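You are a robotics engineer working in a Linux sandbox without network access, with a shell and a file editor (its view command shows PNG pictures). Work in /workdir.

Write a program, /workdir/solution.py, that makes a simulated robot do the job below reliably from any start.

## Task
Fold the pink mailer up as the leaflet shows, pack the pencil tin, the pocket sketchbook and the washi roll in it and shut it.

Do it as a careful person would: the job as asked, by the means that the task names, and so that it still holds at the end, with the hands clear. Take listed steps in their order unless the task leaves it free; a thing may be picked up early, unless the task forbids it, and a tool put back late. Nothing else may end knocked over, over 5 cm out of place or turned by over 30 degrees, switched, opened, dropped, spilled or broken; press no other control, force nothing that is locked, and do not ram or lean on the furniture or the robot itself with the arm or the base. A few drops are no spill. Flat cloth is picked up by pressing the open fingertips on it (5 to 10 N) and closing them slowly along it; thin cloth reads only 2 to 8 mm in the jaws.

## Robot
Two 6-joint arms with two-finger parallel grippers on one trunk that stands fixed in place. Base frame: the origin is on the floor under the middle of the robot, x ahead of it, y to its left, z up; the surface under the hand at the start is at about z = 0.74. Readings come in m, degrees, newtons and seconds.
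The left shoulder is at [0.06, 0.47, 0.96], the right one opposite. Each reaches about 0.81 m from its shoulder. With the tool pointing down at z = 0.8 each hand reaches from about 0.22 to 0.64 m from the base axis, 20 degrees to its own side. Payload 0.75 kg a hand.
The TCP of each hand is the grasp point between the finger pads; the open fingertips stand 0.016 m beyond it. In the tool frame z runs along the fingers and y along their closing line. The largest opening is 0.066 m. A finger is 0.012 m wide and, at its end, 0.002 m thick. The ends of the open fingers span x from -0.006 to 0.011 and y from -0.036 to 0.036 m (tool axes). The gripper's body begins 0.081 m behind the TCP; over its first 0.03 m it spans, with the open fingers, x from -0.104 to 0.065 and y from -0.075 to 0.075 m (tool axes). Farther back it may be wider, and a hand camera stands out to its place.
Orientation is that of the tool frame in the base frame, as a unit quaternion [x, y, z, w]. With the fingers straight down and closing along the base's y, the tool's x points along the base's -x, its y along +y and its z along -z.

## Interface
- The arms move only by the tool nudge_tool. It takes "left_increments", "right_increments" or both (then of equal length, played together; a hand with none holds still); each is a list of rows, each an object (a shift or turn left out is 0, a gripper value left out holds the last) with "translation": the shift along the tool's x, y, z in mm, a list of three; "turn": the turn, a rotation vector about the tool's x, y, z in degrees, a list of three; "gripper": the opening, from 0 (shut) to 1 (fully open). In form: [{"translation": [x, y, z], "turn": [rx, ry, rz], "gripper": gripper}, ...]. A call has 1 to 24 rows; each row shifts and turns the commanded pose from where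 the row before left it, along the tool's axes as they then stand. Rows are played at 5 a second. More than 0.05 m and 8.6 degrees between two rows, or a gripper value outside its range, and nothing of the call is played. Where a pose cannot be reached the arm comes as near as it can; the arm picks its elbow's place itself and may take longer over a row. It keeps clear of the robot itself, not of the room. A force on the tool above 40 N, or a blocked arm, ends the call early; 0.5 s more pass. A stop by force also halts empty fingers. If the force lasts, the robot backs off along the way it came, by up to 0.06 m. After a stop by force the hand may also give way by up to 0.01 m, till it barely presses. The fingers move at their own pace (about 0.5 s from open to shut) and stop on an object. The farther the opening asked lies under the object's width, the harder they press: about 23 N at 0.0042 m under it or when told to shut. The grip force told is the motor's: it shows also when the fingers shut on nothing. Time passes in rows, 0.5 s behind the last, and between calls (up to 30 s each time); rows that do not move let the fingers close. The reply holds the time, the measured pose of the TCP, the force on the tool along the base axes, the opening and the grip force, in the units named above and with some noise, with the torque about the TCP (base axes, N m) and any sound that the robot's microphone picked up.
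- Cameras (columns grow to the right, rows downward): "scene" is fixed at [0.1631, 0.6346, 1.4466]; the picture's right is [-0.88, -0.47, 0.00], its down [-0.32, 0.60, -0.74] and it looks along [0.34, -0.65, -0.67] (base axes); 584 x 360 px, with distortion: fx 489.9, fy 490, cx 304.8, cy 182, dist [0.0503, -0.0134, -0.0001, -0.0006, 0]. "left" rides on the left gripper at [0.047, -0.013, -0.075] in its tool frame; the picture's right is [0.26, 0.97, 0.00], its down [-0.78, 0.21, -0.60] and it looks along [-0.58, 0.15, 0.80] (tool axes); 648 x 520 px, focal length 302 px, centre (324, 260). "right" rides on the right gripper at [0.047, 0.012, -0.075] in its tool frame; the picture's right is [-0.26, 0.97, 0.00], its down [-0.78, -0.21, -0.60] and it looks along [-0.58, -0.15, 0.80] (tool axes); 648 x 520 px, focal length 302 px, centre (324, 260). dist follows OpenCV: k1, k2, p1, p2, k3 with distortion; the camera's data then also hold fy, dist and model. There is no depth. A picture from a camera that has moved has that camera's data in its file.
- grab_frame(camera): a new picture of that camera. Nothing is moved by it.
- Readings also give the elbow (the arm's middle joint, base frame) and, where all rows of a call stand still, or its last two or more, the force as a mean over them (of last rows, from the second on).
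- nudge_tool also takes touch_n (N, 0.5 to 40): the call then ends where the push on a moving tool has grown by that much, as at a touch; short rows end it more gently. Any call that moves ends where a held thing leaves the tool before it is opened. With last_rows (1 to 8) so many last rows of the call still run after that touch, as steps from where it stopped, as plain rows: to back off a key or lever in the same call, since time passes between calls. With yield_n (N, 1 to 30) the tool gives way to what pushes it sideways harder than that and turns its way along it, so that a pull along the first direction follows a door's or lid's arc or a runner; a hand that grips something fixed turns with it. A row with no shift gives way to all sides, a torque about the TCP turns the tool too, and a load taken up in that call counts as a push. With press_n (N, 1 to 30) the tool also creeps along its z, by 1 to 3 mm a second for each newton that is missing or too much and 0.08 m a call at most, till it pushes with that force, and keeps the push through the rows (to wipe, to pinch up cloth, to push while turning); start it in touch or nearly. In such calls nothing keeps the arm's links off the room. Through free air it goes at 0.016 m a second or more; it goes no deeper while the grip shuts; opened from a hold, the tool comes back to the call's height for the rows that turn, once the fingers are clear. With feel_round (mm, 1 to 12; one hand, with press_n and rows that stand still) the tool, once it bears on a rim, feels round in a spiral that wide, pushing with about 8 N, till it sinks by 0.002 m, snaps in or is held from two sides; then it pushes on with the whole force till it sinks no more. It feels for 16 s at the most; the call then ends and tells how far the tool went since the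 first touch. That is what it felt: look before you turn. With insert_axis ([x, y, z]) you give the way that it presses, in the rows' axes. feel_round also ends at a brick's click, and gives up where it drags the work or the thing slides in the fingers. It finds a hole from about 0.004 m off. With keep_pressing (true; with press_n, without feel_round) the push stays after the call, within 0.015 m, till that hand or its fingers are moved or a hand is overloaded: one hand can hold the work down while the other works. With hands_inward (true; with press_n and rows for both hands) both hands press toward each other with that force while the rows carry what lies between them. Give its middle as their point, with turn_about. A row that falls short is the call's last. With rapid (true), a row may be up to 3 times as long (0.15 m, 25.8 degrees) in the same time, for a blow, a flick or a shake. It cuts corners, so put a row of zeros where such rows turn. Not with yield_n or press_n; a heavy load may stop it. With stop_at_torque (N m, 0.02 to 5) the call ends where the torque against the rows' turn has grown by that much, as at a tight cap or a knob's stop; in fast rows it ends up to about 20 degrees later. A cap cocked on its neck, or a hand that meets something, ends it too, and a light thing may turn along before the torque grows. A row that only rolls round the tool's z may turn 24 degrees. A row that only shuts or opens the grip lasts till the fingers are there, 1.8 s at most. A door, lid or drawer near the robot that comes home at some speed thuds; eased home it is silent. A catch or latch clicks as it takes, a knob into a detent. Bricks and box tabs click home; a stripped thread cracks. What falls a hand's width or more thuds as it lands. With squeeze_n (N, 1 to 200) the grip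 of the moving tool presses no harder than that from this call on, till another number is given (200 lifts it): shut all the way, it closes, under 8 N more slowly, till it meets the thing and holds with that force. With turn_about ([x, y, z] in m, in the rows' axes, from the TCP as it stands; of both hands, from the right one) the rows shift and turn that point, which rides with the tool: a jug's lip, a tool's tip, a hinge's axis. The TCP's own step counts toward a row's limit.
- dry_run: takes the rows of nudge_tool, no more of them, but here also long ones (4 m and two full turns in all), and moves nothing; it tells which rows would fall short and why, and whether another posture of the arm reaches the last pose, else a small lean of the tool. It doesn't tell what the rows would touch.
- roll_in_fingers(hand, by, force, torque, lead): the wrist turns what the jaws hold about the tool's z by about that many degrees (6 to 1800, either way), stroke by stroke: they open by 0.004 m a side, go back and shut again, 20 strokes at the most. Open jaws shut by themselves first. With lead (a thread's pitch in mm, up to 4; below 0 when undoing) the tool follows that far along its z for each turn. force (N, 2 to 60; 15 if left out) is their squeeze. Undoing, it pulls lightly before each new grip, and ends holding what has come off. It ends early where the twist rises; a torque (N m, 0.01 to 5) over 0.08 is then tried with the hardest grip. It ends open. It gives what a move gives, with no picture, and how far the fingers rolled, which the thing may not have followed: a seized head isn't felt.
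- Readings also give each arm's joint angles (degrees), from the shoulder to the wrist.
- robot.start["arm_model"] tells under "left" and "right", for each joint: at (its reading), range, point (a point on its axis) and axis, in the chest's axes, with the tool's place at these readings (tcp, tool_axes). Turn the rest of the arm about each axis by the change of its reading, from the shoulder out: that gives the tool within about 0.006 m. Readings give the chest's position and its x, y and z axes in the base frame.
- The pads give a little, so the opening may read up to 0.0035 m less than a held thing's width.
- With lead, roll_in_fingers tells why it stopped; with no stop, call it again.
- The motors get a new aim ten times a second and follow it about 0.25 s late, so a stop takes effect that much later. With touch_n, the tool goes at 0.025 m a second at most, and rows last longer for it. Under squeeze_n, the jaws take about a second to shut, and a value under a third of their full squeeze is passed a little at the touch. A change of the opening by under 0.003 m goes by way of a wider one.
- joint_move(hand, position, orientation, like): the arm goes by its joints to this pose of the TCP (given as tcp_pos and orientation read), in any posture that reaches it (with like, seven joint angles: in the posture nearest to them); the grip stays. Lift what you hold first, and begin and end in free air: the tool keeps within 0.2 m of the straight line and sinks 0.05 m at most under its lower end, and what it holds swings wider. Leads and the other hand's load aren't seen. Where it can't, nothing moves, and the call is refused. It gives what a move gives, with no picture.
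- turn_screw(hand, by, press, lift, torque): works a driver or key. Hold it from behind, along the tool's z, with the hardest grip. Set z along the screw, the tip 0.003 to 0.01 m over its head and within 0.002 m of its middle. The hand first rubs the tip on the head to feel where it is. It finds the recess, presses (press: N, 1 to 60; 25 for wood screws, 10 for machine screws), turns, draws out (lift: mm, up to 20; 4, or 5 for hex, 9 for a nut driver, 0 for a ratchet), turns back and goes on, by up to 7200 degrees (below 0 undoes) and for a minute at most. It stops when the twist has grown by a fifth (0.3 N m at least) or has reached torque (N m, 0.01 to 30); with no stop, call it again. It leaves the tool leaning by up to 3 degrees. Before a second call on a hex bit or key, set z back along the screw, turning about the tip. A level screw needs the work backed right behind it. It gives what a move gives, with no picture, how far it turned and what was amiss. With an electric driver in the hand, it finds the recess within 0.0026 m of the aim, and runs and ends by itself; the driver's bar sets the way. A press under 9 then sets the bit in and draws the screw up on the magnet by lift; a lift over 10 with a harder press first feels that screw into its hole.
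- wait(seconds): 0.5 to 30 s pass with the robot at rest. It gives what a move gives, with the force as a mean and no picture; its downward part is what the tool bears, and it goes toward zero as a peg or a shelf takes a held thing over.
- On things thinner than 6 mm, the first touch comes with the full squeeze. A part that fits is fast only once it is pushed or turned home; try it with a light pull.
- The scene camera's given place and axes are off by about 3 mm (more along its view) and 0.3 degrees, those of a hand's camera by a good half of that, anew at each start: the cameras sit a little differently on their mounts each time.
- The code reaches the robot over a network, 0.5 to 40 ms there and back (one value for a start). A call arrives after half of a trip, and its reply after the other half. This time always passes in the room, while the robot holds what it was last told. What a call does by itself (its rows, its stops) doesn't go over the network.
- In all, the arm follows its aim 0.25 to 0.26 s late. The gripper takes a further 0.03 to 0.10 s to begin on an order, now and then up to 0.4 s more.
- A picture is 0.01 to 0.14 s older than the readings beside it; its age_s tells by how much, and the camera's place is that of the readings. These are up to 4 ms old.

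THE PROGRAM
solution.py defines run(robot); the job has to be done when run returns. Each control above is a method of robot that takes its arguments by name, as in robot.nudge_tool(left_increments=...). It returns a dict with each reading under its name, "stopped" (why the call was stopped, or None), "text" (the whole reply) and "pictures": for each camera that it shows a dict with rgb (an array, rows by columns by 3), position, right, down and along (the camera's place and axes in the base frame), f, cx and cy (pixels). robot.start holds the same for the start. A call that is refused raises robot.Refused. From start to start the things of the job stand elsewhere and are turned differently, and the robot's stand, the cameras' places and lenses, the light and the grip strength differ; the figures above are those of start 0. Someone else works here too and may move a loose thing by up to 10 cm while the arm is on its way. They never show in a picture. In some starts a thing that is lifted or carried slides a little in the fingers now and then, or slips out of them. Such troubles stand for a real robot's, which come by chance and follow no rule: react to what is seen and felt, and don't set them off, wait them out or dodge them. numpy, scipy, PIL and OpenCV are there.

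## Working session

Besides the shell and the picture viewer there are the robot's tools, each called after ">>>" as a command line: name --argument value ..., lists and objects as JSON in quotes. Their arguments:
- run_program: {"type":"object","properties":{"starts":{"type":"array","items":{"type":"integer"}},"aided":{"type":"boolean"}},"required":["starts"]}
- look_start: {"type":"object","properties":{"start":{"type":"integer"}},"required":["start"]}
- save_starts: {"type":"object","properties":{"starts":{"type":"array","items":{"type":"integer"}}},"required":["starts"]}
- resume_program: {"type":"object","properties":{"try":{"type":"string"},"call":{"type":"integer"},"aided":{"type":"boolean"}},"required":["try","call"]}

Start 0 reads:
time_s: 0.0
left_tcp_pos: [0.3239, 0.2639, 1.0544]
left_orientation: [0.002, 1.0, 0.004, -0.006]
left_force: [0.0, 0.0, -0.6]
left_moment: [0.0, 0.0, 0.0]
left_finger_gap: 0.0658
left_grasp_force: 0.1
left_joint angles: [37.9, -4.1, 0.0, 95.9, 0.1, 89.1, 37.7]
left_elbow: [0.0903, 0.4495, 1.2643]
right_tcp_pos: [0.3447, -0.0734, 1.0022]
right_orientation: [-0.002, 1.0, -0.008, -0.005]
right_force: [0.5, 0.4, -0.4]
right_moment: [-0.01, 0.02, 0.0]
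right_finger_gap: 0.0663
right_grasp_force: 0.0
right_joint angles: [54.3, 27.6, 0.0, 61.7, 0.0, 91.7, 54.0]
right_elbow: [0.1708, -0.3145, 1.1983]
chest position: [-0.0, 0.0, 0.96]
chest axes: [[1.0, 0.0, 0.0], [0.0, 1.0, 0.0], [0.0, 0.0, 1.0]]
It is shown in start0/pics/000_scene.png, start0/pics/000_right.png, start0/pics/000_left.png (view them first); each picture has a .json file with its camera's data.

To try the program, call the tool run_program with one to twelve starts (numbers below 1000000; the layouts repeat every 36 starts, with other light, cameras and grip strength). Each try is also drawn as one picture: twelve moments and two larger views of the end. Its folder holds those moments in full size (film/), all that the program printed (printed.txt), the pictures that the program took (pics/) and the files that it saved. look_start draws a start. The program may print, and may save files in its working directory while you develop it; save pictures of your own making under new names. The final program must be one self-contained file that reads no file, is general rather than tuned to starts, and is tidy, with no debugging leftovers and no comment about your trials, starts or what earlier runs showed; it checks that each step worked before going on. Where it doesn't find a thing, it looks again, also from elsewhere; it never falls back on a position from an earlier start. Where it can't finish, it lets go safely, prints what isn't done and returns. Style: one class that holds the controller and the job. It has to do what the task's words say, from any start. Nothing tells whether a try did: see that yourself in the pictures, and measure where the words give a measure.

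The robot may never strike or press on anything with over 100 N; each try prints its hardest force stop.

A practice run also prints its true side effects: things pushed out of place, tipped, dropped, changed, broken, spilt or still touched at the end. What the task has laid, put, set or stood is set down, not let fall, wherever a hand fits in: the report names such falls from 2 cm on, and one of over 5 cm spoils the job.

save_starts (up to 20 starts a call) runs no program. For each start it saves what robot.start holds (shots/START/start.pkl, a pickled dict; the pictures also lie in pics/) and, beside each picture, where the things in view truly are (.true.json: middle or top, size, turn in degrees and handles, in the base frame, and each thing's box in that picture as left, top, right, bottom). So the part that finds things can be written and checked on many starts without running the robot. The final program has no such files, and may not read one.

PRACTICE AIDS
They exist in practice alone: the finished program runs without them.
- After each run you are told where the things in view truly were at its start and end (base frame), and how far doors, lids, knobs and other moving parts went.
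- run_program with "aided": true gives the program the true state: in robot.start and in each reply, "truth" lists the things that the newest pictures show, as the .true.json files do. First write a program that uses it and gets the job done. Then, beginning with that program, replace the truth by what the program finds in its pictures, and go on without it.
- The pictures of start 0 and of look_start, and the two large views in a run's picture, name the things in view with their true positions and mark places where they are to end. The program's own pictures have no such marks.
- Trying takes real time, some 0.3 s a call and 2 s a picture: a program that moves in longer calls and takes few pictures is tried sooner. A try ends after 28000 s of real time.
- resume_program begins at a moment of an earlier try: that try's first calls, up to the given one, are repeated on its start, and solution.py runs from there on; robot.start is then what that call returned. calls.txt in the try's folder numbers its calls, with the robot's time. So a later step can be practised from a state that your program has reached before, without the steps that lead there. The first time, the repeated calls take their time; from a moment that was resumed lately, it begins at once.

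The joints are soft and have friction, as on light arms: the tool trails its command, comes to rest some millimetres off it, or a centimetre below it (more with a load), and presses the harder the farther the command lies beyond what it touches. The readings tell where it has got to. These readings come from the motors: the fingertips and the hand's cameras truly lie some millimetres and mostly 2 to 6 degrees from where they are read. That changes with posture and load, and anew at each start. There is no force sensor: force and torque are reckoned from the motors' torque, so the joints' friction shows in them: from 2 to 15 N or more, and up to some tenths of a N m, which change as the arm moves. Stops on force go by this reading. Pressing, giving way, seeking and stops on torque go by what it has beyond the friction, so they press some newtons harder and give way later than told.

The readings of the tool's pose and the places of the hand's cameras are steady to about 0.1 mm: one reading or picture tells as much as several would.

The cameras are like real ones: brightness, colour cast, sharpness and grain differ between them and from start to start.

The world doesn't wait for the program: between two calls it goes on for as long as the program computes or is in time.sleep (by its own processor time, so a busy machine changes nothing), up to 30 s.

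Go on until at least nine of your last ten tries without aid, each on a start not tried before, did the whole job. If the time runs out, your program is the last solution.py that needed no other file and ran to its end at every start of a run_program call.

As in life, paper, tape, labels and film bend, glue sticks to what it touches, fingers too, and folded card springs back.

```bash
cd /workdir; ls -laR . | head -50; nproc; free -g; python3 -c "import numpy, scipy, cv2, PIL; print(numpy.__version__, scipy.__version__, cv2.__version__, PIL.__version__)"; python3 --version
```

```text
.:
total 16
drwxr-xr-x  4 agent agent 4096 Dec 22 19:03 .
drwxr-xr-x 22 root  root  4096 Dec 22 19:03 ..
drwxr-xr-x  2 agent agent 4096 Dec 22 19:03 pics
drwxr-xr-x  3 agent agent 4096 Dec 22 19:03 start0

./pics:
total 8
drwxr-xr-x 2 agent agent 4096 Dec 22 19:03 .
drwxr-xr-x 4 agent agent 4096 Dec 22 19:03 ..

./start0:
total 12
drwxr-xr-x 3 agent agent 4096 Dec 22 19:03 .
drwxr-xr-x 4 agent agent 4096 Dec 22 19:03 ..
drwxr-xr-x 2 agent agent 4096 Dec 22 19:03 pics

./start0/pics:
total 1196
drwxr-xr-x 2 agent agent   4096 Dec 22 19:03 .
drwxr-xr-x 3 agent agent   4096 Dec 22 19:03 ..
-rw-r--r-- 1 agent agent    196 Jan  1  1970 000_left.json
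-rw-r--r-- 1 agent agent 416646 Jan  1  1970 000_left.png
-rw-r--r-- 1 agent agent    201 Jan  1  1970 000_right.json
-rw-r--r-- 1 agent agent 463534 Jan  1  1970 000_right.png
-rw-r--r-- 1 agent agent    279 Jan  1  1970 000_scene.json
-rw-r--r-- 1 agent agent 318239 Jan  1  1970 000_scene.png
2
               total        used        free      shared  buff/cache   available
Mem:               3           0           3           0           0           3
Swap:              0           0           0
2.3.5 1.16.1 4.12.0 12.3.0
Python 3.13.15
```

View /workdir/start0/pics/000_scene.png

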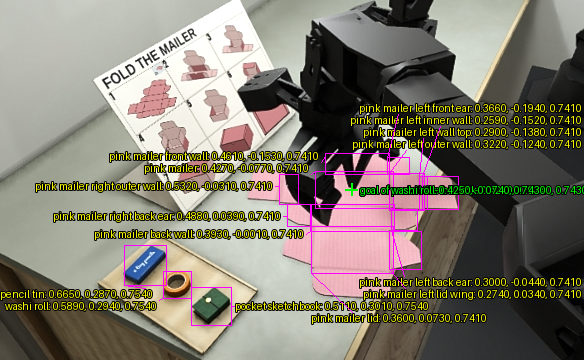

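View /workdir/start0/pics/000_right.png

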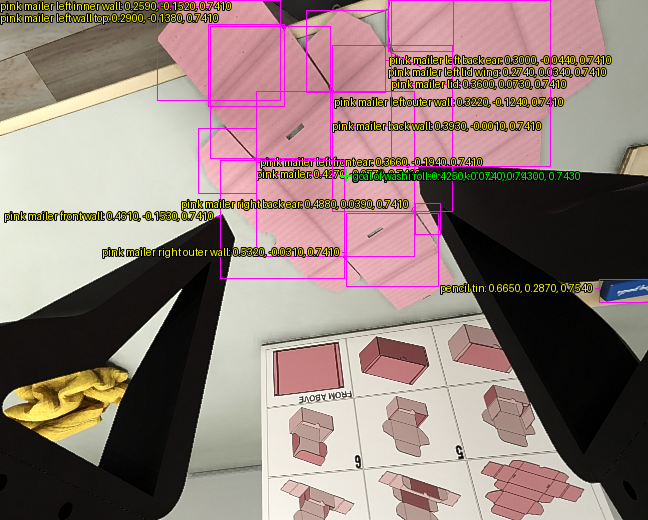

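View /workdir/start0/pics/000_left.png

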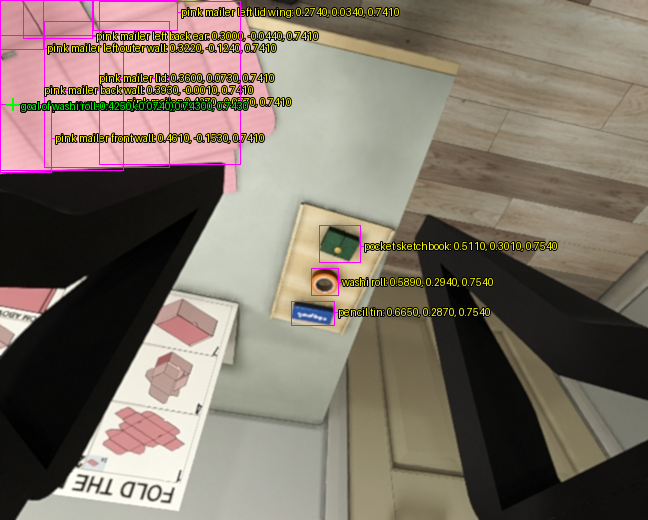

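>>> save_starts --starts '[0,1,2,3,4,5,6,7,8,9,10,11,12,13,14,15,16,17,18,19]'

```text
shots/0: start.pkl, pics/000_scene.true.json, pics/000_right.true.json, pics/000_left.true.json
shots/1: start.pkl, pics/000_scene.true.json, pics/000_right.true.json, pics/000_left.true.json
shots/2: start.pkl, pics/000_scene.true.json, pics/000_right.true.json, pics/000_left.true.json
shots/3: start.pkl, pics/000_scene.true.json, pics/000_right.true.json, pics/000_left.true.json
shots/4: start.pkl, pics/000_scene.true.json, pics/000_right.true.json, pics/000_left.true.json
shots/5: start.pkl, pics/000_scene.true.json, pics/000_right.true.json, pics/000_left.true.json
shots/6: start.pkl, pics/000_scene.true.json, pics/000_right.true.json, pics/000_left.true.json
shots/7: start.pkl, pics/000_scene.true.json, pics/000_right.true.json, pics/000_left.true.json
shots/8: start.pkl, pics/000_scene.true.json, pics/000_right.true.json, pics/000_left.true.json
shots/9: start.pkl, pics/000_scene.true.json, pics/000_right.true.json, pics/000_left.true.json
shots/10: start.pkl, pics/000_scene.true.json, pics/000_right.true.json, pics/000_left.true.json
shots/11: start.pkl, pics/000_scene.true.json, pics/000_right.true.json, pics/000_left.true.json
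shots/12: start.pkl, pics/000_scene.true.json, pics/000_right.true.json, pics/000_left.true.json
shots/13: start.pkl, pics/000_scene.true.json, pics/000_right.true.json, pics/000_left.true.json
shots/14: start.pkl, pics/000_scene.true.json, pics/000_right.true.json, pics/000_left.true.json
shots/15: start.pkl, pics/000_scene.true.json, pics/000_right.true.json, pics/000_left.true.json
shots/16: start.pkl, pics/000_scene.true.json, pics/000_right.true.json, pics/000_left.true.json
shots/17: start.pkl, pics/000_scene.true.json, pics/000_right.true.json, pics/000_left.true.json
shots/18: start.pkl, pics/000_scene.true.json, pics/000_right.true.json, pics/000_left.true.json
shots/19: start.pkl, pics/000_scene.true.json, pics/000_right.true.json, pics/000_left.true.json
```

```bash
cd /workdir; cat start0/pics/*.json; ls shots shots/0 shots/0/pics
```

```text
{"position": [0.2771, 0.252, 1.1303], "right": [-0.2528, 0.9674, 0.0095], "down": [0.7838, 0.199, 0.5882], "along": [0.5672, 0.1561, -0.8087], "f": 302.5, "cx": 324.0, "cy": 260.0, "age_s": 0.031}{"position": [0.2989, -0.0604, 1.0783], "right": [0.2525, 0.9674, -0.0176], "down": [0.7825, -0.1936, 0.5918], "along": [0.5691, -0.1632, -0.8059], "f": 302.5, "cx": 324.0, "cy": 260.0, "age_s": 0.035}{"position": [0.1631, 0.6346, 1.4466], "right": [-0.8841, -0.4673, 0.0], "down": [-0.3152, 0.5964, -0.7382], "along": [0.3449, -0.6526, -0.6746], "f": 489.9, "cx": 304.8, "cy": 182.0, "fy": 490.0, "dist": [0.0503, -0.0134, -0.0001, -0.0006, 0], "model": "radial", "age_s": 0.051}shots:
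0
1
10
11
12
13
14
15
16
17
18
19
2
3
4
5
6
7
8
9

shots/0:
pics
start.pkl

shots/0/pics:
000_left.json
000_left.png
000_left.true.json
000_right.json
000_right.png
000_right.true.json
000_scene.json
000_scene.png
000_scene.true.json
```

>>> save_starts --starts '[20,21,22,23,24,25,26,27,28,29,30,31,32,33,34,35]'

```text
shots/20: start.pkl, pics/000_scene.true.json, pics/000_right.true.json, pics/000_left.true.json
shots/21: start.pkl, pics/000_scene.true.json, pics/000_right.true.json, pics/000_left.true.json
shots/22: start.pkl, pics/000_scene.true.json, pics/000_right.true.json, pics/000_left.true.json
shots/23: start.pkl, pics/000_scene.true.json, pics/000_right.true.json, pics/000_left.true.json
shots/24: start.pkl, pics/000_scene.true.json, pics/000_right.true.json, pics/000_left.true.json
shots/25: start.pkl, pics/000_scene.true.json, pics/000_right.true.json, pics/000_left.true.json
shots/26: start.pkl, pics/000_scene.true.json, pics/000_right.true.json, pics/000_left.true.json
shots/27: start.pkl, pics/000_scene.true.json, pics/000_right.true.json, pics/000_left.true.json
shots/28: start.pkl, pics/000_scene.true.json, pics/000_right.true.json, pics/000_left.true.json
shots/29: start.pkl, pics/000_scene.true.json, pics/000_right.true.json, pics/000_left.true.json
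shots/30: start.pkl, pics/000_scene.true.json, pics/000_right.true.json, pics/000_left.true.json
shots/31: start.pkl, pics/000_scene.true.json, pics/000_right.true.json, pics/000_left.true.json
shots/32: start.pkl, pics/000_scene.true.json, pics/000_right.true.json, pics/000_left.true.json
shots/33: start.pkl, pics/000_scene.true.json, pics/000_right.true.json, pics/000_left.true.json
shots/34: start.pkl, pics/000_scene.true.json, pics/000_right.true.json, pics/000_left.true.json
shots/35: start.pkl, pics/000_scene.true.json, pics/000_right.true.json, pics/000_left.true.json
```

```bash
cd /workdir; cat shots/0/pics/000_scene.true.json; echo; python3 -c "
import pickle
d=pickle.load(open('shots/0/start.pkl','rb'))
for k,v in d.items():
    if k=='pictures':
        for c,p in v.items(): print(c,{a:(b if a!='rgb' else b.shape) for a,b in p.items()})
    else: print(k,':',v)
"
```

```text
{"time_s": 0.0, "things": [{"name": "pink mailer", "centre": [0.427, -0.077, 0.741], "size": [0.166, 0.103, 0.003], "yaw": 24.0, "tilt": 0, "foot_top_z": [0.74, 0.743], "box": [315, 171, 393, 208]}, {"name": "pencil tin", "centre": [0.665, 0.287, 0.754], "size": [0.072, 0.034, 0.016], "yaw": -90.0, "tilt": 0, "foot_top_z": [0.746, 0.762], "box": [124, 245, 166, 285]}, {"name": "pink mailer inside", "top": [0.425, -0.074, 0.743], "size": [0.122, 0.076], "yaw": 24.0}, {"name": "pocket sketchbook", "centre": [0.511, 0.301, 0.754], "size": [0.038, 0.05, 0.017], "yaw": -11.0, "tilt": 0, "foot_top_z": [0.746, 0.763], "box": [191, 287, 231, 325]}, {"name": "washi roll", "centre": [0.589, 0.294, 0.754], "size": [0.044, 0.044, 0.016], "yaw": -96.0, "tilt": 0, "foot_top_z": [0.746, 0.762], "box": [163, 271, 191, 298]}, {"name": "pink mailer left back ear", "centre": [0.3, -0.044, 0.741], "handles":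 [[0.286, -0.055, 0.741]], "moves": "turns", "axis": [-0.41, 0.91, 0.0], "pivot": [0.32, -0.033, 0.741], "now": 0.0, "shut_open": [90.0, 0.0], "box": [391, 209, 417, 230]}, {"name": "pink mailer left outer wall", "centre": [0.322, -0.124, 0.741], "moves": "turns", "axis": [-0.41, 0.91, 0.0], "pivot": [0.351, -0.111, 0.741], "now": -0.0, "shut_open": [90.0, 0.0], "box": [389, 173, 424, 210]}, {"name": "pink mailer left wall top", "centre": [0.29, -0.138, 0.741], "moves": "turns", "axis": [-0.41, 0.91, 0.0], "pivot": [0.293, -0.137, 0.741], "now": -0.0, "shut_open": [90.0, 0.0], "box": [419, 176, 427, 209]}, {"name": "pink mailer back wall", "centre": [0.393, -0.001, 0.741], "moves": "turns", "axis": [0.91, 0.41, 0.0], "pivot": [0.406, -0.03, 0.741], "now": -0.0, "shut_open": [90.0, 0.0], "box": [310, 204, 394, 231]}, {"name": "pink mailer left inner wall", "centre": [0.259, -0.152, 0.741], "handles": [[0.238, -0.161, 0.741]], "moves": "turns", "axis": [-0.41, 0.91, 0.0], "pivot": [0.287, -0.139, 0.741], "now": -0.0, "shut_open": [90.0, 0.0], "box": [422, 176, 458, 209]}, {"name": "pink mailer left front ear", "centre": [0.366, -0.194, 0.741], "handles": [[0.349, -0.197, 0.741]], "moves": "turns", "axis": [-0.41, 0.91, 0.0], "pivot": [0.388, -0.186, 0.741], "now": -0.0, "shut_open": [90.0, 0.0], "box": [387, 157, 409, 174]}, {"name": "pink mailer left lid wing", "centre": [0.274, 0.034, 0.741], "handles": [[0.249, 0.034, 0.741]], "moves": "turns", "axis": [-0.41, 0.91, 0.0], "pivot": [0.295, 0.042, 0.741], "now": 0.0, "shut_open": [90.0, 0.0], "box": [389, 231, 421, 269]}, {"name": "pink mailer front wall", "centre": [0.461, -0.153, 0.741], "moves": "turns", "axis": [-0.91, -0.41, 0.0], "pivot": [0.448, -0.124, 0.741], "now": 0.0, "shut_open": [90.0, 0.0], "box": [325, 153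, 389, 174]}, {"name": "pink mailer lid", "centre": [0.36, 0.073, 0.741], "moves": "turns", "axis": [0.91, 0.41, 0.0], "pivot": [0.381, 0.027, 0.741], "now": -0.0, "shut_open": [90.0, 0.0], "box": [311, 226, 393, 273]}, {"name": "pink mailer right back ear", "centre": [0.488, 0.039, 0.741], "handles": [[0.505, 0.042, 0.741]], "moves": "turns", "axis": [0.41, -0.91, 0.0], "pivot": [0.466, 0.032, 0.741], "now": 0.0, "shut_open": [90.0, 0.0], "box": [287, 204, 311, 226]}, {"name": "pink mailer right outer wall", "centre": [0.532, -0.031, 0.741], "moves": "turns", "axis": [0.41, -0.91, 0.0], "pivot": [0.503, -0.044, 0.741], "now": -0.0, "shut_open": [90.0, 0.0], "box": [279, 174, 298, 204]}]}
stopped : None
text : time_s: 0.0
left_tcp_pos: [0.3239, 0.2639, 1.0544]
left_orientation: [0.002, 1.0, 0.004, -0.006]
left_force: [0.0, 0.0, -0.6]
left_moment: [0.0, 0.0, 0.0]
left_finger_gap: 0.0658
left_grasp_force: 0.1
left_joint angles: [37.9, -4.1, 0.0, 95.9, 0.1, 89.1, 37.7]
left_elbow: [0.0903, 0.4495, 1.2643]
right_tcp_pos: [0.3447, -0.0734, 1.0022]
right_orientation: [-0.002, 1.0, -0.008, -0.005]
right_force: [0.5, 0.4, -0.4]
right_moment: [-0.01, 0.02, 0.0]
right_finger_gap: 0.0663
right_grasp_force: 0.0
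right_joint angles: [54.3, 27.6, 0.0, 61.7, 0.0, 91.7, 54.0]
right_elbow: [0.1708, -0.3145, 1.1983]
chest position: [-0.0, 0.0, 0.96]
chest axes: [[1.0, 0.0, 0.0], [0.0, 1.0, 0.0], [0.0, 0.0, 1.0]]
time_s : 0.0
left_tcp_pos : [0.3239, 0.2639, 1.0544]
left_orientation : [0.002, 1.0, 0.004, -0.006]
left_force : [0.0, 0.0, -0.6]
left_moment : [0.0, 0.0, 0.0]
left_finger_gap : 0.0658
left_grasp_force : 0.1
left_joint angles : [37.9, -4.1, 0.0, 95.9, 0.1, 89.1, 37.7]
left_elbow : [0.0903, 0.4495, 1.2643]
right_tcp_pos : [0.3447, -0.0734, 1.0022]
right_orientation : [-0.002, 1.0, -0.008, -0.005]
right_force : [0.5, 0.4, -0.4]
right_moment : [-0.01, 0.02, 0.0]
right_finger_gap : 0.0663
right_grasp_force : 0.0
right_joint angles : [54.3, 27.6, 0.0, 61.7, 0.0, 91.7, 54.0]
right_elbow : [0.1708, -0.3145, 1.1983]
chest position : [-0.0, 0.0, 0.96]
chest axes : [[1.0, 0.0, 0.0], [0.0, 1.0, 0.0], [0.0, 0.0, 1.0]]
scene {'position': array([0.1631, 0.6346, 1.4466]), 'right': array([-0.8841, -0.4673,  0.    ]), 'down': array([-0.3152,  0.5964, -0.7382]), 'along': array([ 0.3449, -0.6526, -0.6746]), 'f': 489.9, 'cx': 304.8, 'cy': 182.0, 'fy': 490.0, 'dist': array([ 0.0503, -0.0134, -0.0001, -0.0006,  0.    ]), 'model': 'radial', 'age_s': 0.051, 'rgb': (360, 584, 3)}
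right {'position': array([ 0.2989, -0.0604,  1.0783]), 'right': array([ 0.2525,  0.9674, -0.0176]), 'down': array([ 0.7825, -0.1936,  0.5918]), 'along': array([ 0.5691, -0.1632, -0.8059]), 'f': 302.5, 'cx': 324.0, 'cy': 260.0, 'age_s': 0.035, 'rgb': (520, 648, 3)}
left {'position': array([0.2771, 0.252 , 1.1303]), 'right': array([-0.2528,  0.9674,  0.0095]), 'down': array([0.7838, 0.199 , 0.5882]), 'along': array([ 0.5672,  0.1561, -0.8087]), 'f': 302.5, 'cx': 324.0, 'cy': 260.0, 'age_s': 0.031, 'rgb': (520, 648, 3)}
arm_model : {'left': {'at': [37.94, -4.14, 0.0, 95.93, 0.11, 89.06, 37.73], 'range': [[-175.0, 175.0], [-104.0, 70.0], [0.0, 0.0], [2.0, 178.0], [-175.0, 175.0], [-105.0, 126.0], [-175.0, 175.0]], 'point': [[0.06, 0.47, -0.0481], [0.06, 0.47, 0.0], [0.06, 0.47, 0.0], [0.0898, 0.4468, 0.3035], [0.2474, 0.3239, 0.2973], [0.3263, 0.2624, 0.2941], [0.3249, 0.2632, 0.1894]], 'axis': [[0.0, 0.0, -1.0], [0.6148, 0.7887, 0.0], [0.0, 0.0, 0.0], [0.6148, 0.7887, 0.0], [-0.7883, 0.6145, 0.0312], [0.6147, 0.7887, -0.0019], [0.0128, -0.0076, 0.9999]], 'slides': [False, False, False, False, False, False, False], 'tcp': [0.3238, 0.264, 0.0944], 'tool_axes': [[-0.9999, 0.0027, 0.012], [0.0028, 1.0, 0.0076], [-0.012, 0.0076, -0.9999]]}, 'right': {'at': [54.33, 27.59, 0.0, 61.72, -0.01, 91.73, 54.05], 'range': [[-175.0, 175.0], [-104.0, 70.0], [0.0, 0.0], [2.0, 178.0], [-175.0, 175.0], [-105.0, 126.0], [-175.0, 175.0]], 'point': [[0.06, -0.47, -0.048], [0.06, -0.47, 0.0], [0.06, -0.47, 0.0], [0.1718, -0.3142, 0.2383], [0.2884, -0.1518, 0.2407], [0.3467, -0.0705, 0.2419], [0.3456, -0.0721, 0.1372]], 'axis': [[0.0, 0.0, 1.0], [-0.8124, 0.5831, 0.0], [0.0, 0.0, 0.0], [-0.8124, 0.5831, 0.0], [0.5831, 0.8123, 0.012], [-0.8124, 0.5831, -0.0001], [-0.0106, -0.0149, -0.9998]], 'slides':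 [False, False, False, False, False, False, False], 'tcp': [0.3447, -0.0735, 0.0422], 'tool_axes': [[-0.9999, -0.0041, 0.0098], [-0.0042, 0.9999, -0.0149], [-0.0098, -0.0149, -0.9998]]}}
```

```bash
cd /workdir; mkdir -p dev view; cat > dev/montage.py <<'EOF'
import sys, cv2, numpy as np
def montage(paths, cols, out, scale=1.0, labels=None):
    ims=[]
    for i,p in enumerate(paths):
        im=cv2.imread(p) if isinstance(p,str) else p.copy()
        if scale!=1: im=cv2.resize(im,None,fx=scale,fy=scale,interpolation=cv2.INTER_AREA if scale<1 else cv2.INTER_CUBIC)
        lab=labels[i] if labels else (p.split('/')[-1] if isinstance(p,str) else '')
        cv2.putText(im,str(lab),(4,14),0,0.5,(0,0,0),3);cv2.putText(im,str(lab),(4,14),0,0.5,(0,255,255),1)
        ims.append(im)
    h=max(i.shape[0] for i in ims); w=max(i.shape[1] for i in ims)
    rows=(len(ims)+cols-1)//cols
    M=np.zeros((rows*h,cols*w,3),np.uint8)
    for k,im in enumerate(ims):
        r,c=divmod(k,cols); M[r*h:r*h+im.shape[0],c*w:c*w+im.shape[1]]=im
    cv2.imwrite(out,M)
if __name__=='__main__':
    montage(sys.argv[4:],int(sys.argv[2]),sys.argv[1],float(sys.argv[3]))
EOF
python3 - <<'EOF'
import sys; sys.path.insert(0,'dev')
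from montage import montage
montage([f'shots/{i}/pics/000_scene.png' for i in range(12)],3,'view/a.png',1.0,list(range(12)))
import json
for i in range(36):
    T={}
    for c in ['scene','left','right']:
        for t in json.load(open(f'shots/{i}/pics/000_{c}.true.json'))['things']: T[t['name']]=t
    cam=json.load(open(f'shots/{i}/pics/000_scene.json'))
    s=f'{i:2d} '
    for n in ['pink mailer','pencil tin','pocket sketchbook','washi roll']:
        t=T.get(n)
        s+= f"{t['centre']} {t['size']} {t['yaw']:.0f}| " if t else 'none |'
    print(s, cam['position'], [k for k in T if not k.startswith('pink') and k not in ('pencil tin','pocket sketchbook','washi roll')])
EOF
```

```text
 0 [0.427, -0.077, 0.741] [0.166, 0.103, 0.003] 24| [0.665, 0.287, 0.754] [0.072, 0.034, 0.016] -90| [0.511, 0.301, 0.754] [0.038, 0.05, 0.017] -11| [0.589, 0.294, 0.754] [0.044, 0.044, 0.016] -96|  [0.1631, 0.6346, 1.4466] []
 1 [0.33, -0.15, 0.741] [0.166, 0.103, 0.003] 0| [0.477, 0.149, 0.754] [0.072, 0.034, 0.016] 103| [0.629, 0.17, 0.754] [0.038, 0.05, 0.017] -178| [0.552, 0.159, 0.754] [0.044, 0.044, 0.016] 98|  [0.0917, -0.7, 1.3561] []
 2 [0.369, -0.168, 0.741] [0.166, 0.103, 0.003] -103| [0.519, 0.169, 0.754] [0.072, 0.034, 0.016] -86| [0.365, 0.172, 0.754] [0.038, 0.05, 0.017] -7| [0.443, 0.17, 0.754] [0.044, 0.044, 0.016] -91|  [0.1818, -1.0736, 1.5031] ['order board']
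 3 [0.305, -0.163, 0.741] [0.166, 0.103, 0.003] -70| [0.482, 0.173, 0.754] [0.072, 0.034, 0.016] -85| [0.328, 0.174, 0.754] [0.038, 0.05, 0.017] -6| [0.406, 0.174, 0.754] [0.044, 0.044, 0.016] -90|  [-0.0446, 0.2886, 1.5686] ['order board']
 4 [0.36, -0.175, 0.741] [0.166, 0.103, 0.003] -110| [0.518, 0.135, 0.754] [0.072, 0.034, 0.016] -82| [0.364, 0.129, 0.754] [0.038, 0.05, 0.017] -3| [0.442, 0.132, 0.754] [0.044, 0.044, 0.016] -87|  [0.0371, -0.7077, 1.3878] ['order board']
 5 [0.38, -0.073, 0.741] [0.166, 0.103, 0.003] -27| [0.374, 0.299, 0.754] [0.072, 0.034, 0.016] 90| [0.527, 0.285, 0.754] [0.038, 0.05, 0.017] 169| [0.45, 0.292, 0.754] [0.044, 0.044, 0.016] 85|  [0.2397, 1.0566, 1.5626] ['order board']
 6 [0.388, -0.164, 0.741] [0.166, 0.103, 0.003] -89| [0.583, 0.158, 0.754] [0.072, 0.034, 0.016] -88| [0.429, 0.167, 0.754] [0.038, 0.05, 0.017] -9| [0.507, 0.162, 0.754] [0.044, 0.044, 0.016] -93|  [0.1421, 0.5291, 1.4553] []
 7 [0.356, -0.08, 0.741] [0.166, 0.103, 0.003] -108| [0.502, 0.269, 0.754] [0.072, 0.034, 0.016] -90| [0.349, 0.282, 0.754] [0.038, 0.05, 0.017] -11| [0.427, 0.276, 0.754] [0.044, 0.044, 0.016] -95|  [-0.0003, -0.8414, 1.6425] []
 8 [0.281, -0.206, 0.741] [0.166, 0.103, 0.003] -77| [0.47, 0.108, 0.754] [0.072, 0.034, 0.016] -94| [0.318, 0.134, 0.754] [0.038, 0.05, 0.017] -15| [0.395, 0.121, 0.754] [0.044, 0.044, 0.016] -99|  [0.2081, -0.7262, 1.4426] ['order board']
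 9 [0.312, -0.127, 0.741] [0.166, 0.103, 0.003] -60| [0.448, 0.179, 0.754] [0.072, 0.034, 0.016] -86| [0.294, 0.182, 0.754] [0.038, 0.05, 0.017] -7| [0.372, 0.181, 0.754] [0.044, 0.044, 0.016] -91|  [0.0411, 0.3761, 1.5906] ['order board']
10 [0.341, -0.171, 0.741] [0.166, 0.103, 0.003] -69| [0.52, 0.216, 0.754] [0.072, 0.034, 0.016] 5| [0.52, 0.062, 0.754] [0.038, 0.05, 0.017] 84| [0.52, 0.14, 0.754] [0.044, 0.044, 0.016] 0|  [0.3467, -0.7807, 1.327] ['order board']
11 [0.365, -0.278, 0.741] [0.166, 0.103, 0.003] -105| [0.528, 0.069, 0.754] [0.072, 0.034, 0.016] -90| [0.375, 0.081, 0.754] [0.038, 0.05, 0.017] -11| [0.452, 0.075, 0.754] [0.044, 0.044, 0.016] -95|  [0.0572, -0.774, 1.3803] ['order board']
12 [0.282, -0.12, 0.741] [0.166, 0.103, 0.003] -103| [0.495, 0.2, 0.754] [0.072, 0.034, 0.016] -91| [0.342, 0.216, 0.754] [0.038, 0.05, 0.017] -12| [0.419, 0.208, 0.754] [0.044, 0.044, 0.016] -96|  [0.2413, -0.6596, 1.4396] ['order board']
13 [0.396, -0.133, 0.741] [0.166, 0.103, 0.003] -8| [0.355, 0.244, 0.754] [0.072, 0.034, 0.016] 93| [0.509, 0.24, 0.754] [0.038, 0.05, 0.017] 172| [0.431, 0.242, 0.754] [0.044, 0.044, 0.016] 88|  [-0.2565, 0.9121, 2.0664] ['order board']
14 [0.25, 0.024, 0.741] [0.166, 0.103, 0.003] -96| [0.542, 0.284, 0.754] [0.072, 0.034, 0.016] -79| [0.389, 0.269, 0.754] [0.038, 0.05, 0.017] 0| [0.467, 0.276, 0.754] [0.044, 0.044, 0.016] -84|  [0.0461, 0.5271, 1.5933] []
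15 [0.382, -0.197, 0.741] [0.166, 0.103, 0.003] -13| [0.634, 0.117, 0.754] [0.072, 0.034, 0.016] -93| [0.481, 0.137, 0.754] [0.038, 0.05, 0.017] -14| [0.559, 0.127, 0.754] [0.044, 0.044, 0.016] -98|  [0.0237, -0.741, 1.354] ['order board']
16 [0.319, -0.087, 0.741] [0.166, 0.103, 0.003] -69| [0.479, 0.208, 0.754] [0.072, 0.034, 0.016] -89| [0.326, 0.219, 0.754] [0.038, 0.05, 0.017] -10| [0.403, 0.213, 0.754] [0.044, 0.044, 0.016] -94|  [-0.2226, 0.5024, 1.8561] ['order board']
17 [0.393, -0.242, 0.741] [0.166, 0.103, 0.003] -23| [0.465, 0.153, 0.754] [0.072, 0.034, 0.016] -82| [0.311, 0.145, 0.754] [0.038, 0.05, 0.017] -3| [0.389, 0.149, 0.754] [0.044, 0.044, 0.016] -87|  [0.2357, -0.7567, 1.4863] ['mailer leaflet']
18 [0.346, -0.083, 0.741] [0.166, 0.103, 0.003] -115| [0.544, 0.196, 0.754] [0.072, 0.034, 0.016] -96| [0.393, 0.227, 0.754] [0.038, 0.05, 0.017] -17| [0.469, 0.211, 0.754] [0.044, 0.044, 0.016] -101|  [-0.0774, 0.3965, 1.5104] []
19 [0.334, -0.223, 0.741] [0.166, 0.103, 0.003] -118| [0.541, 0.11, 0.754] [0.072, 0.034, 0.016] -89| [0.387, 0.119, 0.754] [0.038, 0.05, 0.017] -10| [0.465, 0.114, 0.754] [0.044, 0.044, 0.016] -94|  [0.3759, -0.788, 1.4516] ['order board']
20 [0.368, -0.08, 0.741] [0.166, 0.103, 0.003] -75| [0.601, 0.235, 0.754] [0.072, 0.034, 0.016] -80| [0.447, 0.221, 0.754] [0.038, 0.05, 0.017] -1| [0.525, 0.228, 0.754] [0.044, 0.044, 0.016] -85|  [0.2962, 0.7227, 1.3613] []
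21 [0.365, -0.23, 0.741] [0.166, 0.103, 0.003] -89| [0.504, 0.137, 0.754] [0.072, 0.034, 0.016] -81| [0.351, 0.125, 0.754] [0.038, 0.05, 0.017] -2| [0.429, 0.131, 0.754] [0.044, 0.044, 0.016] -86|  [0.2314, -0.688, 1.4913] ['order board']
22 [0.297, -0.231, 0.741] [0.166, 0.103, 0.003] -93| [0.458, 0.115, 0.754] [0.072, 0.034, 0.016] -85| [0.304, 0.115, 0.754] [0.038, 0.05, 0.017] -6| [0.382, 0.115, 0.754] [0.044, 0.044, 0.016] -90|  [0.2376, -0.7278, 1.4897] ['order board']
23 [0.336, -0.058, 0.741] [0.166, 0.103, 0.003] -105| [0.536, 0.289, 0.754] [0.072, 0.034, 0.016] -80| [0.383, 0.276, 0.754] [0.038, 0.05, 0.017] -1| [0.46, 0.282, 0.754] [0.044, 0.044, 0.016] -85|  [0.1775, -0.6413, 1.3876] ['order board']
24 [0.364, -0.157, 0.741] [0.166, 0.103, 0.003] -98| [0.374, 0.178, 0.754] [0.072, 0.034, 0.016] 96| [0.528, 0.18, 0.754] [0.038, 0.05, 0.017] 175| [0.45, 0.179, 0.754] [0.044, 0.044, 0.016] 91|  [-0.1938, -0.5105, 1.8463] ['order board']
25 [0.337, -0.049, 0.741] [0.166, 0.103, 0.003] -84| [0.524, 0.239, 0.754] [0.072, 0.034, 0.016] -85| [0.37, 0.239, 0.754] [0.038, 0.05, 0.017] -6| [0.448, 0.239, 0.754] [0.044, 0.044, 0.016] -90|  [-0.1931, 0.484, 1.3708] ['order board']
26 [0.43, -0.2, 0.741] [0.166, 0.103, 0.003] 0| [0.418, 0.148, 0.754] [0.072, 0.034, 0.016] 91| [0.572, 0.136, 0.754] [0.038, 0.05, 0.017] 170| [0.494, 0.142, 0.754] [0.044, 0.044, 0.016] 85|  [0.2833, -0.7152, 1.459] ['order board']
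27 [0.386, -0.171, 0.741] [0.166, 0.103, 0.003] -79| [0.547, 0.177, 0.754] [0.072, 0.034, 0.016] -83| [0.393, 0.172, 0.754] [0.038, 0.05, 0.017] -4| [0.471, 0.175, 0.754] [0.044, 0.044, 0.016] -88|  [0.2213, 0.8109, 1.7073] []
28 [0.377, 0.011, 0.741] [0.166, 0.103, 0.003] -45| [0.223, 0.372, 0.754] [0.072, 0.034, 0.016] 46| [0.325, 0.256, 0.754] [0.038, 0.05, 0.017] 125| [0.273, 0.315, 0.754] [0.044, 0.044, 0.016] 41|  [0.537, -0.546, 1.3688] ['order board']
29 [0.366, -0.065, 0.741] [0.166, 0.103, 0.003] -102| [0.52, 0.273, 0.754] [0.072, 0.034, 0.016] -90| [0.367, 0.285, 0.754] [0.038, 0.05, 0.017] -11| [0.445, 0.279, 0.754] [0.044, 0.044, 0.016] -95|  [-0.0242, 0.4715, 1.5437] ['order board']
30 [0.401, -0.107, 0.741] [0.166, 0.103, 0.003] -120| [0.546, 0.22, 0.754] [0.072, 0.034, 0.016] -90| [0.392, 0.234, 0.754] [0.038, 0.05, 0.017] -11| [0.47, 0.227, 0.754] [0.044, 0.044, 0.016] -95|  [0.3208, -0.55, 1.5834] ['order board']
31 [0.286, -0.097, 0.741] [0.166, 0.103, 0.003] -115| [0.472, 0.226, 0.754] [0.072, 0.034, 0.016] -87| [0.318, 0.231, 0.754] [0.038, 0.05, 0.017] -8| [0.396, 0.228, 0.754] [0.044, 0.044, 0.016] -92|  [-0.2864, -0.4262, 1.3168] []
32 [0.318, -0.171, 0.741] [0.166, 0.103, 0.003] -95| [0.459, 0.113, 0.754] [0.072, 0.034, 0.016] -91| [0.306, 0.128, 0.754] [0.038, 0.05, 0.017] -12| [0.383, 0.12, 0.754] [0.044, 0.044, 0.016] -96|  [-0.254, -1.1729, 1.9233] ['order board']
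33 [0.419, -0.182, 0.741] [0.166, 0.103, 0.003] -94| [0.609, 0.12, 0.754] [0.072, 0.034, 0.016] -88| [0.455, 0.129, 0.754] [0.038, 0.05, 0.017] -9| [0.533, 0.125, 0.754] [0.044, 0.044, 0.016] -93|  [0.2953, 0.5922, 1.3418] []
34 [0.287, -0.213, 0.741] [0.166, 0.103, 0.003] -117| [0.435, 0.126, 0.754] [0.072, 0.034, 0.016] -83| [0.281, 0.12, 0.754] [0.038, 0.05, 0.017] -4| [0.359, 0.123, 0.754] [0.044, 0.044, 0.016] -88|  [-0.214, -0.5585, 1.8931] ['mailer leaflet']
35 [0.303, -0.09, 0.741] [0.166, 0.103, 0.003] -113| [0.479, 0.216, 0.754] [0.072, 0.034, 0.016] -85| [0.325, 0.216, 0.754] [0.038, 0.05, 0.017] -6| [0.403, 0.216, 0.754] [0.044, 0.044, 0.016] -90|  [-0.227, 0.8465, 2.1544] []
```

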